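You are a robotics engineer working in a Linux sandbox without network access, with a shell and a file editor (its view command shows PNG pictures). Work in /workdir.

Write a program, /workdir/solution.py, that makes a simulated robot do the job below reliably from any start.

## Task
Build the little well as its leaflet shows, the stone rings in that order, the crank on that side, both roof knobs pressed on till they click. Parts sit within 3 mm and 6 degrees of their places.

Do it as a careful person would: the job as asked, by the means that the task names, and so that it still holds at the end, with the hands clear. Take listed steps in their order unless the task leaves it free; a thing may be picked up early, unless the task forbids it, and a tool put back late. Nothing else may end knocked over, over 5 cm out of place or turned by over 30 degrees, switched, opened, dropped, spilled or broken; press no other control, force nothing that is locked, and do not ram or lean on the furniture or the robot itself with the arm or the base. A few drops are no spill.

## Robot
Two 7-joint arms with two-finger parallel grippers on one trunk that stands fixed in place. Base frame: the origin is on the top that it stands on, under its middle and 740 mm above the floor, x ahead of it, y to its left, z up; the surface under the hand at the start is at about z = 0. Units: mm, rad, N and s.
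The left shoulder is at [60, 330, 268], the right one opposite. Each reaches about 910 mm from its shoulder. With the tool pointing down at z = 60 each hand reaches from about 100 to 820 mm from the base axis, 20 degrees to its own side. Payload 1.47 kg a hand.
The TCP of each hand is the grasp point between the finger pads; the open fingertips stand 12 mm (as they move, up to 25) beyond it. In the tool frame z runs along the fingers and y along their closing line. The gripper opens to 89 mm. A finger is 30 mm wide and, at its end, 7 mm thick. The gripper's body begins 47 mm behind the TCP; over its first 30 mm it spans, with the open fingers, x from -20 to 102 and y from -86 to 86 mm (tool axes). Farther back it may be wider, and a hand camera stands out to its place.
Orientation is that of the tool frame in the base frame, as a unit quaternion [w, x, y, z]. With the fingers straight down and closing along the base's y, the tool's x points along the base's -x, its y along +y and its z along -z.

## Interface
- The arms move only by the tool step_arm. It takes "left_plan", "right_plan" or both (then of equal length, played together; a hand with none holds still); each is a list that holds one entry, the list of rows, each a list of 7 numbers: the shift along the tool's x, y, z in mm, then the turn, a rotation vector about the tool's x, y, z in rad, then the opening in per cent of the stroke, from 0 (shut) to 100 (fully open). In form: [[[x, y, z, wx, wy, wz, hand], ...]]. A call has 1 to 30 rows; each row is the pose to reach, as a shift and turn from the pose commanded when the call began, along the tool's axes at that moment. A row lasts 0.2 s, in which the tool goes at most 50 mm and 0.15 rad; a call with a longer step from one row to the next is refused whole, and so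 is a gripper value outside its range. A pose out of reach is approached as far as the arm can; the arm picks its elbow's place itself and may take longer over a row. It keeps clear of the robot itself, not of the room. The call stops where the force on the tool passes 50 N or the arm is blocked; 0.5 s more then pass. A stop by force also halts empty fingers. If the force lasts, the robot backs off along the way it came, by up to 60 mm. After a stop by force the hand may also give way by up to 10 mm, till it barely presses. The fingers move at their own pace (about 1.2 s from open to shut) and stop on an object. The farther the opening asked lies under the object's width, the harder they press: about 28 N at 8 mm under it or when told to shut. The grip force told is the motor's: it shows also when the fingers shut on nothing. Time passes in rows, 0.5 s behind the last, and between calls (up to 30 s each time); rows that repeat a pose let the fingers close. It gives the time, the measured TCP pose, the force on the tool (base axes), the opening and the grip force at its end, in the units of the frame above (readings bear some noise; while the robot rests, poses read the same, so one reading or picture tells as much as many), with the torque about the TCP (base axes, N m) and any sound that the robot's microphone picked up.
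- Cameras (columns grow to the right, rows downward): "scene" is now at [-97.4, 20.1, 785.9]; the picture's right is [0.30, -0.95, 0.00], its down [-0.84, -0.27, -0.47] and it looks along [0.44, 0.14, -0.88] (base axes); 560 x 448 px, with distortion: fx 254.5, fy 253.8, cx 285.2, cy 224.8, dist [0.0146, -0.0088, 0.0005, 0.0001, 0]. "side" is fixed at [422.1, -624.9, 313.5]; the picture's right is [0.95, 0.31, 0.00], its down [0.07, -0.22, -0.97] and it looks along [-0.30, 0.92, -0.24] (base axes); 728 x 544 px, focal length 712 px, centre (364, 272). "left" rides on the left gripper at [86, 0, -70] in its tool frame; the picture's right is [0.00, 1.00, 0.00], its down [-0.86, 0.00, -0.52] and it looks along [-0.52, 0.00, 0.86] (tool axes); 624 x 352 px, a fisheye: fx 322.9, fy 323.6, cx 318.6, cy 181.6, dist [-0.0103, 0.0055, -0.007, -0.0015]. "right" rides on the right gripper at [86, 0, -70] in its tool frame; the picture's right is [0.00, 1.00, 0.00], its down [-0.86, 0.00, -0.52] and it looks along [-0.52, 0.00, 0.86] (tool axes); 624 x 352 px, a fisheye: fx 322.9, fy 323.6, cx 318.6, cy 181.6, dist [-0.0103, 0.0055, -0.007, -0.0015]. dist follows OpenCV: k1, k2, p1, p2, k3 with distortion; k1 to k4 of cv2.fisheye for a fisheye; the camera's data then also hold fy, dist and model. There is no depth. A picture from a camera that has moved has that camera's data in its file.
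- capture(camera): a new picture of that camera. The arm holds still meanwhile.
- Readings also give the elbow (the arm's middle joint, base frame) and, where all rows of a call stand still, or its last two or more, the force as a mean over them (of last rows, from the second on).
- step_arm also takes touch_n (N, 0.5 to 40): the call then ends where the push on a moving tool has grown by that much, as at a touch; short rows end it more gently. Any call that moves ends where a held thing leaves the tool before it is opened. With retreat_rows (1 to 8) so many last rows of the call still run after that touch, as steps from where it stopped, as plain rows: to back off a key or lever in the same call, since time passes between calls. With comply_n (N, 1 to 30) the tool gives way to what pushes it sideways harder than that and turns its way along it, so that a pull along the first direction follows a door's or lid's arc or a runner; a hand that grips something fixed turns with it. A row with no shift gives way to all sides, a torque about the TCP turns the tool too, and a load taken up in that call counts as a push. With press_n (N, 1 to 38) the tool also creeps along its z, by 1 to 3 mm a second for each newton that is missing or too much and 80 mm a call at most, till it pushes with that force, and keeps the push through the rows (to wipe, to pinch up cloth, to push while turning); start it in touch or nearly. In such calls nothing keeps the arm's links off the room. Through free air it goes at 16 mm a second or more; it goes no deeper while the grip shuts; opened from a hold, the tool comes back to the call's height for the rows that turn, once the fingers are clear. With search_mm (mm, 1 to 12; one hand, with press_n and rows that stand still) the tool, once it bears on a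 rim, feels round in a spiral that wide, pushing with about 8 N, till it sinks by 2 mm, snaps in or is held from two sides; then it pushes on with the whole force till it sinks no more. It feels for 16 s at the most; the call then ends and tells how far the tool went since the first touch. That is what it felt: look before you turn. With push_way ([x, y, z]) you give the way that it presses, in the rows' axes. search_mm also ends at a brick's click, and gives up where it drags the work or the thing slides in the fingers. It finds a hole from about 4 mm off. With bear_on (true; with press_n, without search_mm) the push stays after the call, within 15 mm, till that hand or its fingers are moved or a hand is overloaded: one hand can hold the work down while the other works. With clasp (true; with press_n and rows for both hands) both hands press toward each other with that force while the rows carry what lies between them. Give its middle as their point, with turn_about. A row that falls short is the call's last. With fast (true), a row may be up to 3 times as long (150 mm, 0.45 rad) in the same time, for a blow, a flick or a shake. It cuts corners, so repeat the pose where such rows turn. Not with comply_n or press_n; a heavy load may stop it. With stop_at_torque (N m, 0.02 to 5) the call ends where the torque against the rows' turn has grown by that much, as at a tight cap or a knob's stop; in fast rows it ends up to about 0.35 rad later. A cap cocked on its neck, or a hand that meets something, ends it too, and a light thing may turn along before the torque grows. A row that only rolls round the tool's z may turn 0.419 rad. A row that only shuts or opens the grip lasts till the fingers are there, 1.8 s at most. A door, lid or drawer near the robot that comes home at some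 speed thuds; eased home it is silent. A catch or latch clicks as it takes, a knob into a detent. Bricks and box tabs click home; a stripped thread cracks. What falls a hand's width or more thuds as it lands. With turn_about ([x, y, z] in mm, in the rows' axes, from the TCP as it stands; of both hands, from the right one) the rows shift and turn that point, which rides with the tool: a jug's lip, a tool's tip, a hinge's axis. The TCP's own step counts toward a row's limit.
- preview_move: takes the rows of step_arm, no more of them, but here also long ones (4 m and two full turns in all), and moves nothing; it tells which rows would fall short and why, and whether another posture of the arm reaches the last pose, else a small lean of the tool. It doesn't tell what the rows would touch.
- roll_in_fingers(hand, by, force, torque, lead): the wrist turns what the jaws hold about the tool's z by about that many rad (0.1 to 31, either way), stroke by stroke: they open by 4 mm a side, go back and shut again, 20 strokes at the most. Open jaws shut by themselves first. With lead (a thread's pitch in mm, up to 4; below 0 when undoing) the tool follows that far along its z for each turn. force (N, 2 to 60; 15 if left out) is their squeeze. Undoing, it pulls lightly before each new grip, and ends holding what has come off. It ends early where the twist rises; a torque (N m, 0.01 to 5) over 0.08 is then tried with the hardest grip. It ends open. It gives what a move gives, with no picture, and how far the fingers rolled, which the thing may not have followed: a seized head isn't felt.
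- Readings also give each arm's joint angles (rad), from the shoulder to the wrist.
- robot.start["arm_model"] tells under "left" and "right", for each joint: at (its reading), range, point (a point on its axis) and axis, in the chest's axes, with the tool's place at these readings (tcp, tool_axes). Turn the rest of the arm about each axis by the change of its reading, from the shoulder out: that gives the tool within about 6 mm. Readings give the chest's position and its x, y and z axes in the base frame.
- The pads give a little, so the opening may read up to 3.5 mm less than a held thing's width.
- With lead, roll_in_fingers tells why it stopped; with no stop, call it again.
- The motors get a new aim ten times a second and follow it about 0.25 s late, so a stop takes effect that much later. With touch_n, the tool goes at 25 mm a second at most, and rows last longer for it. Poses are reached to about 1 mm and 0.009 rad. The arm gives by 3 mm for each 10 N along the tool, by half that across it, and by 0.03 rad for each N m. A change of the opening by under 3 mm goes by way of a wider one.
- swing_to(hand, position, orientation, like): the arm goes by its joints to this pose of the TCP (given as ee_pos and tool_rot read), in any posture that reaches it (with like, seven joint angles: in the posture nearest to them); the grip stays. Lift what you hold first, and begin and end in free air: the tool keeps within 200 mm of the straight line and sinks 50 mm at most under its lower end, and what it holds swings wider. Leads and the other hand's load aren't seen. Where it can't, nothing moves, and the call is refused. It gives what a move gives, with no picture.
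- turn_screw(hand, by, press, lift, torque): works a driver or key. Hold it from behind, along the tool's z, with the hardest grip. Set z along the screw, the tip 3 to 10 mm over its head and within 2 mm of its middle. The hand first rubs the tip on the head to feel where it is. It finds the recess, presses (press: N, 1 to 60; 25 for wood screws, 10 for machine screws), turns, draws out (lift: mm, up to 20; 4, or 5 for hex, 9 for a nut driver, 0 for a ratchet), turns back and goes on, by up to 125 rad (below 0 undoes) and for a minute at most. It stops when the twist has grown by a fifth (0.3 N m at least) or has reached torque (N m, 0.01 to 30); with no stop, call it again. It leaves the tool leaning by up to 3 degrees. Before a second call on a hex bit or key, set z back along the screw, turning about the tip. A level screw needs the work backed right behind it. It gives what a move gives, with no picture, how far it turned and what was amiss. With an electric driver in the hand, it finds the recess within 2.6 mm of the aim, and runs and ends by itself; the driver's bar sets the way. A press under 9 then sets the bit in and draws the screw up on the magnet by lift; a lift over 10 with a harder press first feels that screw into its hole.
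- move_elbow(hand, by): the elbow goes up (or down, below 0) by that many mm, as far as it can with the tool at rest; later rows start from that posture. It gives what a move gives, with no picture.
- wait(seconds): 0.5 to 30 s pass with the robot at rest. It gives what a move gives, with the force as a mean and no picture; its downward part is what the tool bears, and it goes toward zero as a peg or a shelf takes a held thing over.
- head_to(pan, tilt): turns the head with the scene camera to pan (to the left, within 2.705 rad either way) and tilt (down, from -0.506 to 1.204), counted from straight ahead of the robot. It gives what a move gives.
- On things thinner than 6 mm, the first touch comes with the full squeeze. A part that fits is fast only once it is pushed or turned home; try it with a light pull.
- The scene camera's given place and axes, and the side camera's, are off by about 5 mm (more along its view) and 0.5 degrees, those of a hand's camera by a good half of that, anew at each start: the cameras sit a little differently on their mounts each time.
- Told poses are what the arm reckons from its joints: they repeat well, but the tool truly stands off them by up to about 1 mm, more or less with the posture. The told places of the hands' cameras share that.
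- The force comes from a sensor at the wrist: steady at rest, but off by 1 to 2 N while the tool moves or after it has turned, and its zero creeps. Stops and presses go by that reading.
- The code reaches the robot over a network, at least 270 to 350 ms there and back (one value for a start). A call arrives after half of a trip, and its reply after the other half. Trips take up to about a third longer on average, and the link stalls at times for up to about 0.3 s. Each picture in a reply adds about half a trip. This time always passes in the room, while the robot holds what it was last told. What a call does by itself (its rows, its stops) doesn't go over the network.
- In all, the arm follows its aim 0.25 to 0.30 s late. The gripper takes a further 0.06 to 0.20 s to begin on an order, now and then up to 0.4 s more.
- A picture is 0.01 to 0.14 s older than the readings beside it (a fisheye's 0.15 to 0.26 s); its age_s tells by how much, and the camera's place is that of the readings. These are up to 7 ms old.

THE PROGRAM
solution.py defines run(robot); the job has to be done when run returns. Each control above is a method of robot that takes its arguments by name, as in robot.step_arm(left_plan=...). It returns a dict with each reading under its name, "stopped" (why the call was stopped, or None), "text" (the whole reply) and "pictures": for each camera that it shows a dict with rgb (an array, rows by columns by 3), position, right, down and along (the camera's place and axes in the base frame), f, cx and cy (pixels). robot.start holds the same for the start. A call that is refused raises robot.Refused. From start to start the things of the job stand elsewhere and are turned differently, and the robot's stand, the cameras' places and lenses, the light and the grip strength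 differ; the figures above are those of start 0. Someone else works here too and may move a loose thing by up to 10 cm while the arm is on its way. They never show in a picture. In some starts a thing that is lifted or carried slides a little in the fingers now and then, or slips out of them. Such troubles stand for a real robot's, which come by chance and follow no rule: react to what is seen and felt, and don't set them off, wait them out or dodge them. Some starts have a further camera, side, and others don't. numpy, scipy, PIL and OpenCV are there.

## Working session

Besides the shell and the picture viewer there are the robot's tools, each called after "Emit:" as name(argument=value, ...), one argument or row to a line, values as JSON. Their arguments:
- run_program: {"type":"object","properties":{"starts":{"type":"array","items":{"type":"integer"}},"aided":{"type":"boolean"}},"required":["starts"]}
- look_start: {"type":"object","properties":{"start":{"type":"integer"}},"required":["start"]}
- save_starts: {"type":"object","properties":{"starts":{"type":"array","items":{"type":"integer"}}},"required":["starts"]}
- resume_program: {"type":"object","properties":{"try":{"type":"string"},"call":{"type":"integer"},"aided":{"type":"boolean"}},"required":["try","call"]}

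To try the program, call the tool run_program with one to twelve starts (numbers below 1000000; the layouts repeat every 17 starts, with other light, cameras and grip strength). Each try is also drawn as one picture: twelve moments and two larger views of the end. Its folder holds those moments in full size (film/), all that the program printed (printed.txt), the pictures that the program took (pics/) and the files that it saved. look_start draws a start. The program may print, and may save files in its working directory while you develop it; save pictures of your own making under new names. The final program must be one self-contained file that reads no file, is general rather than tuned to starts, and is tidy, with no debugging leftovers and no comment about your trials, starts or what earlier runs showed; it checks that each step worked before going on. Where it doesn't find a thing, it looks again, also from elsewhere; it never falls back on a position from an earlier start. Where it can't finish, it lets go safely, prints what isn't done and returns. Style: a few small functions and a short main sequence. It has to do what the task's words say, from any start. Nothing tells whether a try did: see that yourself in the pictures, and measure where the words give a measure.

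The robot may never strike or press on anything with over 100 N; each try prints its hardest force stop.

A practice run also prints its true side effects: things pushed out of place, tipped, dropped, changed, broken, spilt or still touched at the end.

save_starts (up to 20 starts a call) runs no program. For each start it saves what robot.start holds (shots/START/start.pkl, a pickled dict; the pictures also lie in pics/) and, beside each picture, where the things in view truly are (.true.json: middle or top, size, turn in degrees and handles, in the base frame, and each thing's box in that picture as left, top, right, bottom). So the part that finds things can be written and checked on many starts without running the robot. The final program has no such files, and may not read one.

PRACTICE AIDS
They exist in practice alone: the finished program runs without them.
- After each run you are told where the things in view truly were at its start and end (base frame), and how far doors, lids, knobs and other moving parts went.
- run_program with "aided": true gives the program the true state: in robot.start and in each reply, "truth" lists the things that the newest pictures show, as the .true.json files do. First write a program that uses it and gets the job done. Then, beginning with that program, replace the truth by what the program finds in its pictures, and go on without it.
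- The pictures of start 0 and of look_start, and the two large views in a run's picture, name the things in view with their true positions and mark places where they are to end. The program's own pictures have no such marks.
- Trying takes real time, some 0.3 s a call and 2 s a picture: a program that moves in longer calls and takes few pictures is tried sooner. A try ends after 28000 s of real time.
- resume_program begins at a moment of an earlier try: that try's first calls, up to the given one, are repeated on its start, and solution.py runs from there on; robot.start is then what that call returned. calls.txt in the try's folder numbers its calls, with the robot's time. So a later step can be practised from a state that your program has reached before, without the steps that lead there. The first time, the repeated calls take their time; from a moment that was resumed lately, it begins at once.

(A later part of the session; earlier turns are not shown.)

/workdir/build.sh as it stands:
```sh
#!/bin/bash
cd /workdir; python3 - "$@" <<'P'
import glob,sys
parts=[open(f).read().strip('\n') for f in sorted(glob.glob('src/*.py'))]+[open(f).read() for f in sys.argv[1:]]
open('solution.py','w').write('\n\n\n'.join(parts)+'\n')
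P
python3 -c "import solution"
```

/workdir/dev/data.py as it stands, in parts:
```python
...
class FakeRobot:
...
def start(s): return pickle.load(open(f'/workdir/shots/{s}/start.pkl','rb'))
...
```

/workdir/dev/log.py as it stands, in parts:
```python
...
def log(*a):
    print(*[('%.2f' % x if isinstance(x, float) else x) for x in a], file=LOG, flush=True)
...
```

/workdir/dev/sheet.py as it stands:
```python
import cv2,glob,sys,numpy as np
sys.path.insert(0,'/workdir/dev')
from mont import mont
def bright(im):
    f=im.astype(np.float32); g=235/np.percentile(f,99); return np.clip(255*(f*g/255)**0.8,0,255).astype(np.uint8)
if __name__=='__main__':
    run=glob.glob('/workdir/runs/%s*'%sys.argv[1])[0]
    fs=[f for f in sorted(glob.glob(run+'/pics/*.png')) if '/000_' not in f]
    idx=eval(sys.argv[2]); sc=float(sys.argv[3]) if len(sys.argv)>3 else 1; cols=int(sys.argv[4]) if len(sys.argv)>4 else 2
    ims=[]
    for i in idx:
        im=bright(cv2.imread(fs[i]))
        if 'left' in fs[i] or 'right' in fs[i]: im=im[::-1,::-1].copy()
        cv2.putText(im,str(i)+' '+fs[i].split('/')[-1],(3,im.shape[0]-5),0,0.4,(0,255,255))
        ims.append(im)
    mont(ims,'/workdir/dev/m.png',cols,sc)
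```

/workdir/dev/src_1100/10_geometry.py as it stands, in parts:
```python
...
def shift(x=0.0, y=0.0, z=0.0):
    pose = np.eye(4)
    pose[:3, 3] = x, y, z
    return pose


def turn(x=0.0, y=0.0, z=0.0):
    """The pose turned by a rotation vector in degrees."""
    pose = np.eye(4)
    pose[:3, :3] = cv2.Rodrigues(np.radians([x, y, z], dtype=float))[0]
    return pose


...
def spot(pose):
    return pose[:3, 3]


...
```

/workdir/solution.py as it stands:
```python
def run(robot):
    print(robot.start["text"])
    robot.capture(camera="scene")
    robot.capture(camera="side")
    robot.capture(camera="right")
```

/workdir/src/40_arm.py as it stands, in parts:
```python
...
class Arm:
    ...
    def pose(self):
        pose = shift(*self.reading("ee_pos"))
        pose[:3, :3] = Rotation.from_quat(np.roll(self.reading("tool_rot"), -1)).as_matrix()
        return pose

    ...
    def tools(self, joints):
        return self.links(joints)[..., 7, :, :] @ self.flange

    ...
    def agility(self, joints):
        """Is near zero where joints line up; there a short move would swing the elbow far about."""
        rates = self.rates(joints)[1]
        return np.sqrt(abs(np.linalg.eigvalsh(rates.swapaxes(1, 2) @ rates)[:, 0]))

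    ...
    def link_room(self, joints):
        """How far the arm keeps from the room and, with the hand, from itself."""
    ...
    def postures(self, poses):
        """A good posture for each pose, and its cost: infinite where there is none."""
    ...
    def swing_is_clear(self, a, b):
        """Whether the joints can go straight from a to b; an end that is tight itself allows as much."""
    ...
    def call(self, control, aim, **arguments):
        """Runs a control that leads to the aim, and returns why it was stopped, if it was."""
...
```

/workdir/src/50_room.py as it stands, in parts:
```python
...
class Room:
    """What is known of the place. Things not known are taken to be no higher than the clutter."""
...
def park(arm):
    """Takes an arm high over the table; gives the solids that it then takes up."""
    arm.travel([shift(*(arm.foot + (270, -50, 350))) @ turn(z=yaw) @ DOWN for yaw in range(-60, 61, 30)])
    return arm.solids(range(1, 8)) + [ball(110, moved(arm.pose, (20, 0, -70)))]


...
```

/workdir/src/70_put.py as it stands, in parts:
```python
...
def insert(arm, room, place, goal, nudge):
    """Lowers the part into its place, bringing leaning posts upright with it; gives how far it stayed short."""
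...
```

```bash
cd /workdir; cat > dev/probe_like.py <<'P'
def run(robot):
    room = Room()
    arm = Arm(robot, "left", room)
    room.wall = 900
    room.idle_arm = park(Arm(robot, "right", room))
    def go(goal):
        goal = np.array(goal); pose = arm.tools(goal); a = arm.joints
        q = np.roll(Rotation.from_matrix(pose[:3, :3]).as_quat(), 1)
        try:
            stop = arm.call("swing_to", pose, hand="left", position=spot(pose).tolist(), orientation=q.tolist(), like=goal.tolist())
        except Trouble as e: stop = str(e)
        log('goal', goal, 'dev', arm.joints - goal, 'room %.0f' % arm.link_room(np.linspace(a, goal, 30)).min(), 'agil', arm.agility(goal[None]), stop)
    A = np.array([-0.59, -0.48, 0.32, 2.23, 0.15, 1.37, 2.81]); B = np.array([-0.19, -1.65, 0.16, 2.79, 0.24, 1.46, -0.12])
    go(A); go(B); go(B); go(A)
    for u in np.linspace(0, 1, 9)[1:]: go(A + (B - A) * u)
    for d in (0.3, 0.6, -0.3, -0.6): go(B + d * np.eye(7)[0])
    go(B)
    for d in (0.8, 1.6, 2.4): go(B + d * np.eye(7)[6])
    go(A)
P
./build.sh dev/log.py dev/probe_like.py; python3 -c "
import sys; sys.path.insert(0,'dev')
from data import *
print(np.array(start(151)['arm_model']['left']['range']))"
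```

```text
[[-3.05  3.05]
 [-2.02  2.06]
 [-3.05  3.05]
 [-0.05  3.16]
 [-3.05  3.05]
 [-1.66  3.11]
 [-3.05  3.05]]
```

Emit:
run_program(
  starts=[103],
  aided=true,
)

```text
start 103: the program ran to its end; ended at 42 s after 22 calls; force stops 0; side effects: none; picture: runs/032_start103/film.png
truly, at the start (base frame, mm): grey stone ring middle [269.0, 329.0, 6.0], turned 140.0 degrees; cream stone ring middle [81.0, 432.0, 6.0], turned -8.0 degrees; grey stone ring middle [398.0, 460.0, 6.0], turned -7.0 degrees; red stone ring middle [126.0, 646.0, 6.0], turned -107.0 degrees; well post middle [271.0, 723.0, 84.0], turned 176.0 degrees; well post middle [331.0, 719.0, 84.0], turned 176.0 degrees; windlass middle [429.0, 578.0, 6.0], turned -62.0 degrees; tie beam middle [257.0, 842.0, 5.0], turned 13.0 degrees; well roof middle [419.0, 812.0, 18.0], turned 8.0 degrees; toy pail middle [384.0, 322.0, 17.0], turned -105.0 degrees; roof knob middle [431.0, 704.0, 9.0], turned 125.0 degrees; roof knob middle [500.0, 475.0, 9.0], turned 139.0 degrees; gas ring middle [346.0, -40.0, 42.0], turned -90.0 degrees; burner crown middle [456.0, 125.0, 11.0], turned -20.0 degrees; pan support middle [301.0, 175.0, 25.0], turned 92.0 degrees; gas ring leaflet middle [630.0, -40.0, 133.0], turned -90.0 degrees
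truly, at the end (base frame, mm): grey stone ring middle [269.0, 329.0, 6.0], turned 140.0 degrees; cream stone ring middle [81.0, 432.0, 6.0], turned -8.0 degrees; grey stone ring middle [398.0, 460.0, 6.0], turned -7.0 degrees; red stone ring middle [126.0, 646.0, 6.0], turned -107.0 degrees; well post middle [271.0, 723.0, 84.0], turned 176.0 degrees; well post middle [331.0, 719.0, 84.0], turned 176.0 degrees; windlass middle [429.0, 578.0, 6.0], turned -62.0 degrees; tie beam middle [257.0, 842.0, 5.0], turned 13.0 degrees; well roof middle [419.0, 812.0, 18.0], turned 8.0 degrees; toy pail middle [384.0, 322.0, 17.0], turned -105.0 degrees; roof knob middle [431.0, 704.0, 9.0], turned 125.0 degrees; roof knob middle [500.0, 475.0, 9.0], turned 139.0 degrees; tall peg middle [370.0, -443.0, 62.0], turned 90.0 degrees; tall peg middle [282.0, -443.0, 62.0], turned 90.0 degrees; short peg middle [326.0, -443.0, 41.0], turned 90.0 degrees; short peg middle [414.0, -443.0, 41.0], turned 90.0 degrees
```

```bash
cd /workdir; cat runs/032*/log.txt
```

```text
goal [-0.59 -0.48  0.32  2.23  0.15  1.37  2.81] dev [-0.    0.    0.01  0.    0.    0.    0.  ] room 125 agil [0.46] None
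goal [-0.19 -1.65  0.16  2.79  0.24  1.46 -0.12] dev [ 0.55  0.05 -0.13  0.01 -0.4  -0.02  0.47] room 66 agil [0.46] None
goal [-0.19 -1.65  0.16  2.79  0.24  1.46 -0.12] dev [ 0.02  0.   -0.    0.   -0.02 -0.    0.02] room 64 agil [0.46] None
goal [-0.59 -0.48  0.32  2.23  0.15  1.37  2.81] dev [-0.01 -0.    0.01 -0.    0.    0.    0.  ] room 66 agil [0.46] None
goal [-0.54 -0.63  0.3   2.3   0.16  1.38  2.44] dev [-0.01 -0.    0.   -0.   -0.   -0.   -0.  ] room 150 agil [0.47] None
goal [-0.49 -0.77  0.28  2.37  0.17  1.39  2.08] dev [-0.01 -0.    0.    0.    0.    0.   -0.  ] room 157 agil [0.49] None
goal [-0.44 -0.92  0.26  2.44  0.18  1.4   1.71] dev [-0.   -0.    0.    0.    0.   -0.   -0.01] room 134 agil [0.5] None
goal [-0.39 -1.06  0.24  2.51  0.2   1.42  1.34] dev [ 0. -0. -0.  0. -0. -0. -0.] room 107 agil [0.51] None
goal [-0.34 -1.21  0.22  2.58  0.21  1.43  0.98] dev [ 0.  0.  0.  0. -0. -0. -0.] room 92 agil [0.51] None
goal [-0.29 -1.36  0.2   2.65  0.22  1.44  0.61] dev [ 0.01  0.   -0.   -0.   -0.01 -0.    0.01] room 86 agil [0.51] None
goal [-0.24 -1.5   0.18  2.72  0.23  1.45  0.25] dev [ 0.01 -0.   -0.01  0.   -0.01 -0.01  0.01] room 84 agil [0.49] None
goal [-0.19 -1.65  0.16  2.79  0.24  1.46 -0.12] dev [ 0.02  0.   -0.01  0.   -0.01 -0.    0.02] room 66 agil [0.46] None
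goal [ 0.11 -1.65  0.16  2.79  0.24  1.46 -0.12] dev [ 0.02  0.   -0.    0.   -0.01 -0.    0.01] room 66 agil [0.46] None
goal [ 0.41 -1.65  0.16  2.79  0.24  1.46 -0.12] dev [ 0.01 -0.    0.   -0.   -0.    0.    0.  ] room 65 agil [0.46] None
goal [-0.49 -1.65  0.16  2.79  0.24  1.46 -0.12] dev [-0.01  0.    0.    0.    0.    0.    0.  ] room 66 agil [0.46] None
goal [-0.79 -1.65  0.16  2.79  0.24  1.46 -0.12] dev [ 0.01  0.   -0.    0.   -0.01 -0.    0.  ] room 66 agil [0.46] None
goal [-0.19 -1.65  0.16  2.79  0.24  1.46 -0.12] dev [ 0.02 -0.01 -0.    0.   -0.01 -0.01  0.02] room 66 agil [0.46] None
goal [-0.19 -1.65  0.16  2.79  0.24  1.46  0.68] dev [ 0.  0.  0. -0. -0.  0.  0.] room 47 agil [0.46] None
goal [-0.19 -1.65  0.16  2.79  0.24  1.46  1.48] dev [-0. -0.  0.  0.  0.  0. -0.] room 27 agil [0.46] None
goal [-0.19 -1.65  0.16  2.79  0.24  1.46  2.28] dev [-0.04 -0.01  0.01 -0.    0.02  0.01 -0.02] room 29 agil [0.46] None
goal [-0.59 -0.48  0.32  2.23  0.15  1.37  2.81] dev [-0.  0.  0. -0. -0. -0. -0.] room 51 agil [0.46] None
```

```bash
cd /workdir/dev; export OMP_NUM_THREADS=1 OPENBLAS_NUM_THREADS=1; cat > z4.py <<'P'
from rec import *
arm=Arm(FakeRobot(start(103)),'left',Room())
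A = np.array([-0.59, -0.48, 0.32, 2.23, 0.15, 1.37, 2.81]); B = np.array([-0.19, -1.65, 0.16, 2.79, 0.24, 1.46, -0.12]); C=B+[ 0.55,0.05,-0.13,0.01,-0.4,-0.02,0.47]
for b in (B,C):
    P=arm.tools(np.linspace(A,b,9))[:,:3,3]; print(P.T, norm(P-np.linspace(P[0],P[-1],9),axis=1), norm(b-A), abs(b-A).max())
P
python3 z4.py
```

```text
[[401.32 378.48 355.09 331.89 309.59 288.88 270.4  254.68 242.1 ]
 [394.75 377.05 360.94 346.57 334.01 323.18 313.86 305.74 298.4 ]
 [312.05 327.5  338.85 346.2  349.77 349.91 347.07 341.78 334.68]] [ 0.   14.14 24.14 29.97 31.66 29.3  23.07 13.2   0.  ] 3.2356143157057518 2.93
[[401.32 378.09 353.57 328.96 305.47 284.26 266.27 252.08 241.82]
 [394.75 371.16 351.76 336.53 325.16 316.95 310.88 305.64 299.78]
 [312.05 326.8  338.32 346.24 350.35 350.67 347.43 341.1  332.27]] [ 0.   17.25 29.71 37.1  39.27 36.28 28.4  16.08  0.  ] 2.952710619075293 2.46
```

```bash
cd /workdir; cat > dev/probe_like.py <<'P'
def run(robot):
    room = Room()
    arm = Arm(robot, "left", room)
    room.wall = 800
    room.idle_arm = park(Arm(robot, "right", room))
    def go(goal):
        goal = np.array(goal); pose = arm.tools(goal); a = arm.joints
        q = np.roll(Rotation.from_matrix(pose[:3, :3]).as_quat(), 1)
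        try:
            stop = arm.call("swing_to", pose, hand="left", position=spot(pose).tolist(), orientation=q.tolist(), like=goal.tolist())
        except Trouble as e: stop = str(e)
        log('goal', goal, 'change', goal - a, 'dev', arm.joints - goal, '!!!' * bool(abs(arm.joints - goal).max() > 0.06), 'room %.0f' % arm.link_room(np.linspace(a, goal, 30)).min(), stop)
    A = np.array([-0.59, -0.48, 0.32, 2.23, 0.15, 1.37, 2.81]); B = np.array([-0.19, -1.65, 0.16, 2.79, 0.24, 1.46, -0.12])
    e7 = np.eye(7)[6]
    for d in (2.2, 2.5, 2.7, 3.0, 3.5, 4.5, 5.5): go(A); go(A - d * e7)
    for d in (0.8, 0.5, 0.3, 0.15, 0, -0.5): go(A); go(B + d * e7)
    dice = np.random.default_rng(1); n = 0
    while n < 70:
        pose = shift(*dice.uniform((180, 0, 300), (480, 500, 450))) @ turn(*dice.normal(0, 15, 2)) @ turn(z=dice.uniform(0, 360)) @ DOWN
        joints, cost = arm.postures([pose])
        if np.isfinite(cost[0]) and arm.swing_is_clear(arm.joints, joints[0]): go(joints[0]); n += 1
P
./build.sh dev/log.py dev/probe_like.py
```

```text
(no output)
```

Emit:
run_program(
  starts=[103],
  aided=true,
)

```text
start 103: the program ran to its end; ended at 362 s after 97 calls; force stops 0; side effects: none; picture: runs/033_start103/film.png
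truly, at the start (base frame, mm): grey stone ring middle [269.0, 329.0, 6.0], turned 140.0 degrees; cream stone ring middle [81.0, 432.0, 6.0], turned -8.0 degrees; grey stone ring middle [398.0, 460.0, 6.0], turned -7.0 degrees; red stone ring middle [126.0, 646.0, 6.0], turned -107.0 degrees; well post middle [271.0, 723.0, 84.0], turned 176.0 degrees; well post middle [331.0, 719.0, 84.0], turned 176.0 degrees; windlass middle [429.0, 578.0, 6.0], turned -62.0 degrees; tie beam middle [257.0, 842.0, 5.0], turned 13.0 degrees; well roof middle [419.0, 812.0, 18.0], turned 8.0 degrees; toy pail middle [384.0, 322.0, 17.0], turned -105.0 degrees; roof knob middle [431.0, 704.0, 9.0], turned 125.0 degrees; roof knob middle [500.0, 475.0, 9.0], turned 139.0 degrees; gas ring middle [346.0, -40.0, 42.0], turned -90.0 degrees; burner crown middle [456.0, 125.0, 11.0], turned -20.0 degrees; pan support middle [301.0, 175.0, 25.0], turned 92.0 degrees; gas ring leaflet middle [630.0, -40.0, 133.0], turned -90.0 degrees
truly, at the end (base frame, mm): grey stone ring middle [269.0, 329.0, 6.0], turned 140.0 degrees; cream stone ring middle [81.0, 432.0, 6.0], turned -8.0 degrees; grey stone ring middle [398.0, 460.0, 6.0], turned -7.0 degrees; red stone ring middle [126.0, 646.0, 6.0], turned -107.0 degrees; well post middle [271.0, 723.0, 84.0], turned 176.0 degrees; well post middle [331.0, 719.0, 84.0], turned 176.0 degrees; windlass middle [429.0, 578.0, 6.0], turned -62.0 degrees; tie beam middle [257.0, 842.0, 5.0], turned 13.0 degrees; well roof middle [419.0, 812.0, 18.0], turned 8.0 degrees; toy pail middle [384.0, 322.0, 17.0], turned -105.0 degrees; roof knob middle [431.0, 704.0, 9.0], turned 125.0 degrees; roof knob middle [500.0, 475.0, 9.0], turned 139.0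 degrees; tall peg middle [370.0, -443.0, 62.0], turned 90.0 degrees; tall peg middle [282.0, -443.0, 62.0], turned 90.0 degrees; short peg middle [326.0, -443.0, 41.0], turned 90.0 degrees; short peg middle [414.0, -443.0, 41.0], turned 90.0 degrees
```

```bash
cd /workdir; head -26 runs/033*/log.txt | cut -c1-210; tail -n +27 runs/033*/log.txt | grep '!!!\|refus' | cut -c1-260;  tail -n +27 runs/033*/log.txt | grep -v '!!!' | sed 's/.*change \[\(.*\)\] dev.*/\1/' | awk '{m=0; for(i=1;i<=NF;i++){a=$i<0?-$i:$i; if(a>m)m=a}; printf "%s ", m}'
```

```text
goal [-0.59 -0.48  0.32  2.23  0.15  1.37  2.81] change [ 0.93 -0.22  0.35  0.27  0.16 -0.07  1.21] dev [ 0.   -0.01 -0.    0.01  0.   -0.   -0.  ]  room 25 None
goal [-0.59 -0.48  0.32  2.23  0.15  1.37  0.61] change [ 0.    0.01  0.   -0.01 -0.    0.   -2.2 ] dev [ 0.03  0.01 -0.02 -0.   -0.01  0.    0.01]  room 149 None
goal [-0.59 -0.48  0.32  2.23  0.15  1.37  2.81] change [-0.03 -0.01  0.02  0.    0.01  0.    2.19] dev [-0.01 -0.    0.01  0.    0.    0.   -0.  ]  room 149 None
goal [-0.59 -0.48  0.32  2.23  0.15  1.37  0.31] change [ 0.01  0.   -0.01 -0.    0.    0.   -2.5 ] dev [ 0.03  0.01 -0.03  0.   -0.01  0.    0.01]  room 149 None
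goal [-0.59 -0.48  0.32  2.23  0.15  1.37  2.81] change [-0.03 -0.01  0.03 -0.    0.01  0.    2.49] dev [-0. -0.  0.  0.  0.  0.  0.]  room 149 None
goal [-0.59 -0.48  0.32  2.23  0.15  1.37  0.11] change [ 0.   0.  -0.  -0.   0.   0.  -2.7] dev [ 0.02  0.01 -0.02 -0.   -0.01  0.    0.01]  room 149 None
goal [-0.59 -0.48  0.32  2.23  0.15  1.37  2.81] change [-0.02 -0.01  0.02  0.    0.01  0.    2.69] dev [-0.01 -0.    0.01  0.    0.   -0.   -0.  ]  room 149 None
goal [-0.59 -0.48  0.32  2.23  0.15  1.37 -0.19] change [ 0.01  0.   -0.01 -0.   -0.    0.   -3.  ] dev [ 0.02  0.   -0.02 -0.   -0.    0.    0.01]  room 149 None
goal [-0.59 -0.48  0.32  2.23  0.15  1.37  2.81] change [-0.02 -0.    0.02  0.    0.    0.    2.99] dev [-0.02 -0.    0.01  0.    0.   -0.    0.  ]  room 149 None
goal [-0.59 -0.48  0.32  2.23  0.15  1.37 -0.69] change [ 0.02  0.   -0.01 -0.   -0.    0.   -3.5 ] dev [ 0.05  0.01 -0.04 -0.   -0.02  0.    0.02]  room 149 None
goal [-0.59 -0.48  0.32  2.23  0.15  1.37  2.81] change [-0.05 -0.01  0.04  0.    0.02  0.    3.48] dev [-0.02 -0.01  0.01  0.    0.01  0.   -0.  ]  room 149 None
goal [-0.59 -0.48  0.32  2.23  0.15  1.37 -1.69] change [ 0.02  0.01 -0.01 -0.   -0.01  0.   -4.5 ] dev [ 0.07  0.01 -0.05  0.   -0.03 -0.    0.02] !!! room 149 None
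goal [-0.59 -0.48  0.32  2.23  0.15  1.37  2.81] change [-0.07 -0.01  0.05 -0.    0.03  0.    4.48] dev [-0.02 -0.    0.01  0.    0.01  0.   -0.  ]  room 149 None
goal [-0.59 -0.48  0.32  2.23  0.15  1.37 -2.69] change [ 0.02  0.   -0.01 -0.   -0.01  0.   -5.5 ] dev [ 0.07  0.01 -0.06 -0.   -0.03 -0.    0.03] !!! room 149 None
goal [-0.59 -0.48  0.32  2.23  0.15  1.37  2.81] change [-0.07 -0.01  0.06  0.    0.03  0.    5.47] dev [-0.02 -0.01  0.02  0.    0.01  0.   -0.01]  room 149 None
goal [-0.19 -1.65  0.16  2.79  0.24  1.46  0.68] change [ 0.42 -1.17 -0.18  0.56  0.08  0.09 -2.12] dev [ 0.43  0.05 -0.1   0.01 -0.31 -0.04  0.36] !!! room 47 None
goal [-0.59 -0.48  0.32  2.23  0.15  1.37  2.81] change [-0.83  1.12  0.26 -0.57  0.22 -0.05  1.77] dev [ 0.01  0.   -0.   -0.   -0.01  0.    0.  ]  room 47 None
goal [-0.19 -1.65  0.16  2.79  0.24  1.46  0.38] change [ 0.39 -1.17 -0.16  0.56  0.1   0.09 -2.43] dev [ 0.43  0.05 -0.1   0.01 -0.31 -0.04  0.37] !!! room 65 None
goal [-0.59 -0.48  0.32  2.23  0.15  1.37  2.81] change [-0.83  1.12  0.26 -0.57  0.22 -0.05  2.06] dev [-0.01  0.    0.01 -0.    0.    0.   -0.  ]  room 64 None
goal [-0.19 -1.65  0.16  2.79  0.24  1.46  0.18] change [ 0.41 -1.17 -0.17  0.56  0.09  0.09 -2.63] dev [ 0.48  0.05 -0.12  0.01 -0.35 -0.03  0.4 ] !!! room 70 None
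goal [-0.59 -0.48  0.32  2.23  0.15  1.37  2.81] change [-0.88  1.12  0.28 -0.57  0.26 -0.06  2.23] dev [-0.01  0.    0.   -0.    0.    0.   -0.  ]  room 69 None
goal [-0.19 -1.65  0.16  2.79  0.24  1.46  0.03] change [ 0.4  -1.17 -0.16  0.56  0.09  0.09 -2.78] dev [ 0.52  0.05 -0.12  0.01 -0.37 -0.03  0.43] !!! room 67 None
goal [-0.59 -0.48  0.32  2.23  0.15  1.37  2.81] change [-0.92  1.12  0.28 -0.57  0.28 -0.06  2.35] dev [-0.  0.  0. -0. -0.  0.  0.]  room 67 None
goal [-0.19 -1.65  0.16  2.79  0.24  1.46 -0.12] change [ 0.4  -1.17 -0.16  0.56  0.09  0.09 -2.93] dev [ 0.55  0.05 -0.12  0.   -0.39 -0.02  0.47] !!! room 66 None
goal [-0.59 -0.48  0.32  2.23  0.15  1.37  2.81] change [-0.95  1.12  0.29 -0.56  0.3  -0.07  2.46] dev [-0.01 -0.    0.    0.    0.    0.    0.  ]  room 66 None
goal [-0.19 -1.65  0.16  2.79  0.24  1.46 -0.62] change [ 0.4  -1.17 -0.16  0.56  0.09  0.09 -3.43] dev [ 0.5   0.05 -0.12  0.01 -0.36 -0.03  0.42] !!! room 68 None
goal [ 0.87 -0.23  0.2   1.68 -0.08  1.9   0.86] change [ 0.7   0.96  0.38 -0.68  0.2   0.14 -1.04] dev [-0.08 -0.    0.06  0.    0.01 -0.   -0.02] !!! room 85 None
goal [-1.24 -0.47  0.79  1.86  0.13  1.57 -2.3 ] change [ 0.21 -0.07 -0.61  0.33 -0.2  -0.33 -4.9 ] dev [ 0.1   0.04 -0.06  0.   -0.04 -0.01  0.04] !!! room 172 None
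goal [ 0.37 -0.07  0.    1.82  0.19  1.36  1.99] change [ 0.17  0.09 -0.03  0.15  0.48 -0.44  3.71] dev [-0.13  0.    0.13  0.    0.01  0.   -0.01] !!! room 172 None
goal [ 0.69 -1.24  0.01  2.28 -0.07  1.77  0.31] change [ 0.1  -0.94  0.17  0.42 -0.05  0.17 -0.15] dev [ 0.44  0.48 -0.1  -0.28  2.96 -3.37 -2.79] !!! room 132 None
goal [-0.43 -0.68  0.29  2.4   0.42  1.37 -2.55] change [ 0.11  0.11 -0.11  0.27  0.14 -0.47 -5.16] dev [ 0.06  0.01 -0.05  0.   -0.03 -0.02  0.04] !!! room 141 None
goal [ 0.65 -0.88 -0.47  2.05 -0.35  2.01  2.31] change [-0.11  0.01 -0.76 -0.45 -0.53  0.87  2.83] dev [-0.1   0.04  0.03  0.    0.03 -0.03 -0.07] !!! room 128 None
goal [ 0.59 -1.51  0.28  2.81 -0.41  1.58  0.72] change [ 0.04 -0.67  0.71  0.75 -0.1  -0.4  -1.52] dev [ 0.08  0.03 -0.02 -0.01 -0.04  0.03  0.06] !!! room 50 None
goal [-0.03 -1.35 -0.19  2.5  -0.48  1.57  2.59] change [-0.   -0.64  0.01  0.15 -0.65 -0.1   3.2 ] dev [-0.07  0.01  0.01  0.    0.04 -0.03 -0.06] !!! room 93 None
1.32 1.54 1.22 1.94 5.21 5.39 5.3 0.72 0.85 1.2 0.7 2.43 1.69 0.58 0.72 1.33 1.76 1.5 2.32 1.39 4.75 0.38 1.83 1.16 3.1 3.03 5.09 2.01 0.77 0.67 1.25 2.78 0.57 2.95 0.82 4.24 2.78 1.89 0.78 0.83 0.97 2.32 1.1 3.56 4.97 1.31 1.53 1.82 1.27 1.36 1.61 1.69 2.07 2.73 1.74 1.45 0.81 3.56 3.71 2.57 0.68 3.58 
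```

```bash
cd /workdir; cat > dev/probe_like.py <<'P'
def run(robot):
    room = Room()
    arm = Arm(robot, "left", room)
    room.wall, room.clutter = 800, 200
    room.idle_arm = park(Arm(robot, "right", room))
    def go(goal):
        goal = np.array(goal); pose = arm.tools(goal); a = arm.joints
        q = np.roll(Rotation.from_matrix(pose[:3, :3]).as_quat(), 1)
        try:
            stop = arm.call("swing_to", pose, hand="left", position=spot(pose).tolist(), orientation=q.tolist(), like=goal.tolist())
        except Trouble as e: stop = str(e)
        log('goal', goal, 'change', goal - a, 'dev', arm.joints - goal, '!!!' * bool(abs(arm.joints - goal).max() > 0.06), 'room %.0f' % arm.link_room(np.linspace(a, goal, 30)).min(), stop)
    def legs(goal):
        a = arm.joints
        for j in np.linspace(a, goal, int(np.abs((goal - a) / [1, 1, 1, 1, 1, 1, 3]).max() / 0.5) + 2)[1:]: go(j)
    G = np.array([0.69, -1.24, 0.01, 2.28, -0.07, 1.77, 0.31]); F = G - [0.1, -0.94, 0.17, 0.42, -0.05, 0.17, -0.15]
    A = np.array([-0.59, -0.48, 0.32, 2.23, 0.15, 1.37, 2.81]); B = np.array([-0.19, -1.65, 0.16, 2.79, 0.24, 1.46, -0.12])
    for j in (A, B, A, F, G): legs(j)
    dice = np.random.default_rng(int(1000 * abs(robot.start['right_ee_pos'][0]))); n = 0
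    while n < 70:
        pose = shift(*dice.uniform((100, 0, 230), (480, 550, 450))) @ turn(*dice.normal(0, 20, 2)) @ turn(z=dice.uniform(0, 360)) @ DOWN
        joints, cost = arm.postures([pose])
        if np.isfinite(cost[0]) and arm.swing_is_clear(arm.joints, joints[0]): legs(joints[0]); n += 1
P
./build.sh dev/log.py dev/probe_like.py
```

```text
(no output)
```

Emit:
run_program(
  starts=[103,86,69],
  aided=true,
)

```text
start 103: the program ran to its end; ended at 392 s after 188 calls; force stops 0; side effects: none; picture: runs/034_start103/film.png
truly, at the start (base frame, mm): grey stone ring middle [269.0, 329.0, 6.0], turned 140.0 degrees; cream stone ring middle [81.0, 432.0, 6.0], turned -8.0 degrees; grey stone ring middle [398.0, 460.0, 6.0], turned -7.0 degrees; red stone ring middle [126.0, 646.0, 6.0], turned -107.0 degrees; well post middle [271.0, 723.0, 84.0], turned 176.0 degrees; well post middle [331.0, 719.0, 84.0], turned 176.0 degrees; windlass middle [429.0, 578.0, 6.0], turned -62.0 degrees; tie beam middle [257.0, 842.0, 5.0], turned 13.0 degrees; well roof middle [419.0, 812.0, 18.0], turned 8.0 degrees; toy pail middle [384.0, 322.0, 17.0], turned -105.0 degrees; roof knob middle [431.0, 704.0, 9.0], turned 125.0 degrees; roof knob middle [500.0, 475.0, 9.0], turned 139.0 degrees; gas ring middle [346.0, -40.0, 42.0], turned -90.0 degrees; burner crown middle [456.0, 125.0, 11.0], turned -20.0 degrees; pan support middle [301.0, 175.0, 25.0], turned 92.0 degrees; gas ring leaflet middle [630.0, -40.0, 133.0], turned -90.0 degrees
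truly, at the end (base frame, mm): grey stone ring middle [269.0, 329.0, 6.0], turned 140.0 degrees; cream stone ring middle [81.0, 432.0, 6.0], turned -8.0 degrees; grey stone ring middle [398.0, 460.0, 6.0], turned -7.0 degrees; red stone ring middle [126.0, 646.0, 6.0], turned -107.0 degrees; well post middle [271.0, 723.0, 84.0], turned 176.0 degrees; well post middle [331.0, 719.0, 84.0], turned 176.0 degrees; windlass middle [429.0, 578.0, 6.0], turned -62.0 degrees; tie beam middle [257.0, 842.0, 5.0], turned 13.0 degrees; well roof middle [419.0, 812.0, 18.0], turned 8.0 degrees; toy pail middle [384.0, 322.0, 17.0], turned -105.0 degrees; roof knob middle [431.0, 704.0, 9.0], turned 125.0 degrees; roof knob middle [500.0, 475.0, 9.0], turned 139.0 degrees; tall peg middle [370.0, -443.0, 62.0], turned 90.0 degrees; tall peg middle [282.0, -443.0, 62.0], turned 90.0 degrees; short peg middle [326.0, -443.0, 41.0], turned 90.0 degrees; short peg middle [414.0, -443.0, 41.0], turned 90.0 degrees

start 86: the program ran to its end; ended at 434 s after 213 calls; force stops 0; side effects: none; picture: runs/034_start86/film.png
truly, at the start (base frame, mm): grey stone ring middle [269.0, 329.0, 6.0], turned 140.0 degrees; cream stone ring middle [81.0, 432.0, 6.0], turned -8.0 degrees; grey stone ring middle [398.0, 460.0, 6.0], turned -7.0 degrees; red stone ring middle [126.0, 646.0, 6.0], turned -107.0 degrees; well post middle [271.0, 723.0, 84.0], turned 176.0 degrees; well post middle [331.0, 719.0, 84.0], turned 176.0 degrees; windlass middle [429.0, 578.0, 6.0], turned -62.0 degrees; tie beam middle [257.0, 842.0, 5.0], turned 13.0 degrees; well roof middle [419.0, 812.0, 18.0], turned 8.0 degrees; toy pail middle [384.0, 322.0, 17.0], turned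 -105.0 degrees; roof knob middle [431.0, 704.0, 9.0], turned 125.0 degrees; roof knob middle [500.0, 475.0, 9.0], turned 139.0 degrees; gas ring leaflet middle [630.0, -40.0, 133.0], turned -90.0 degrees; gas ring middle [346.0, -40.0, 42.0], turned -90.0 degrees; burner crown middle [456.0, 125.0, 11.0], turned -20.0 degrees; burner cap middle [456.0, 215.0, 7.0], turned 90.0 degrees
truly, at the end (base frame, mm): grey stone ring middle [269.0, 329.0, 6.0], turned 140.0 degrees; cream stone ring middle [81.0, 432.0, 6.0], turned -8.0 degrees; grey stone ring middle [398.0, 460.0, 6.0], turned -7.0 degrees; red stone ring middle [126.0, 646.0, 6.0], turned -107.0 degrees; well post middle [271.0, 723.0, 84.0], turned 176.0 degrees; well post middle [331.0, 719.0, 84.0], turned 176.0 degrees; windlass middle [429.0, 578.0, 6.0], turned -62.0 degrees; tie beam middle [257.0, 842.0, 5.0], turned 13.0 degrees; well roof middle [419.0, 812.0, 18.0], turned 8.0 degrees; toy pail middle [384.0, 322.0, 17.0], turned -105.0 degrees; roof knob middle [431.0, 704.0, 9.0], turned 125.0 degrees; roof knob middle [500.0, 475.0, 9.0], turned 139.0 degrees; tall peg middle [370.0, -443.0, 62.0], turned 90.0 degrees; tall peg middle [282.0, -443.0, 62.0], turned 90.0 degrees; short peg middle [326.0, -443.0, 41.0], turned 90.0 degrees; short peg middle [414.0, -443.0, 41.0], turned 90.0 degrees

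start 69: the program ran to its end; ended at 405 s after 198 calls; force stops 0; side effects: none; picture: runs/034_start69/film.png
truly, at the start (base frame, mm): grey stone ring middle [268.0, 329.0, 6.0], turned 140.0 degrees; cream stone ring middle [81.0, 432.0, 6.0], turned -7.0 degrees; grey stone ring middle [398.0, 460.0, 6.0], turned -6.0 degrees; red stone ring middle [126.0, 646.0, 6.0], turned -107.0 degrees; well post middle [271.0, 723.0, 84.0], turned 176.0 degrees; well post middle [331.0, 719.0, 84.0], turned 176.0 degrees; windlass middle [429.0, 578.0, 6.0], turned -62.0 degrees; tie beam middle [257.0, 842.0, 5.0], turned 13.0 degrees; well roof middle [419.0, 812.0, 18.0], turned 8.0 degrees; toy pail middle [384.0, 322.0, 17.0], turned -105.0 degrees; roof knob middle [431.0, 704.0, 9.0], turned 125.0 degrees; roof knob middle [500.0, 475.0, 9.0], turned 139.0 degrees; gas ring middle [346.0, -40.0, 42.0], turned -90.0 degrees; burner crown middle [456.0, 125.0, 11.0], turned -20.0 degrees; pan support middle [301.0, 175.0, 25.0], turned 92.0 degrees; gas ring leaflet middle [630.0, -40.0, 133.0], turned -90.0 degrees
truly, at the end (base frame, mm): grey stone ring middle [268.0, 329.0, 6.0], turned 140.0 degrees; cream stone ring middle [81.0, 432.0, 6.0], turned -7.0 degrees; grey stone ring middle [398.0, 460.0, 6.0], turned -6.0 degrees; red stone ring middle [126.0, 646.0, 6.0], turned -107.0 degrees; well post middle [271.0, 723.0, 84.0], turned 176.0 degrees; well post middle [331.0, 719.0, 84.0], turned 176.0 degrees; windlass middle [429.0, 578.0, 6.0], turned -62.0 degrees; tie beam middle [257.0, 842.0, 5.0], turned 13.0 degrees; well roof middle [419.0, 812.0, 18.0], turned 8.0 degrees; toy pail middle [384.0, 322.0, 17.0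], turned -105.0 degrees; roof knob middle [431.0, 704.0, 9.0], turned 125.0 degrees; roof knob middle [500.0, 475.0, 9.0], turned 139.0 degrees; tall peg middle [370.0, -443.0, 62.0], turned 90.0 degrees; tall peg middle [282.0, -443.0, 62.0], turned 90.0 degrees; short peg middle [326.0, -443.0, 41.0], turned 90.0 degrees; short peg middle [414.0, -443.0, 41.0], turned 90.0 degrees
```

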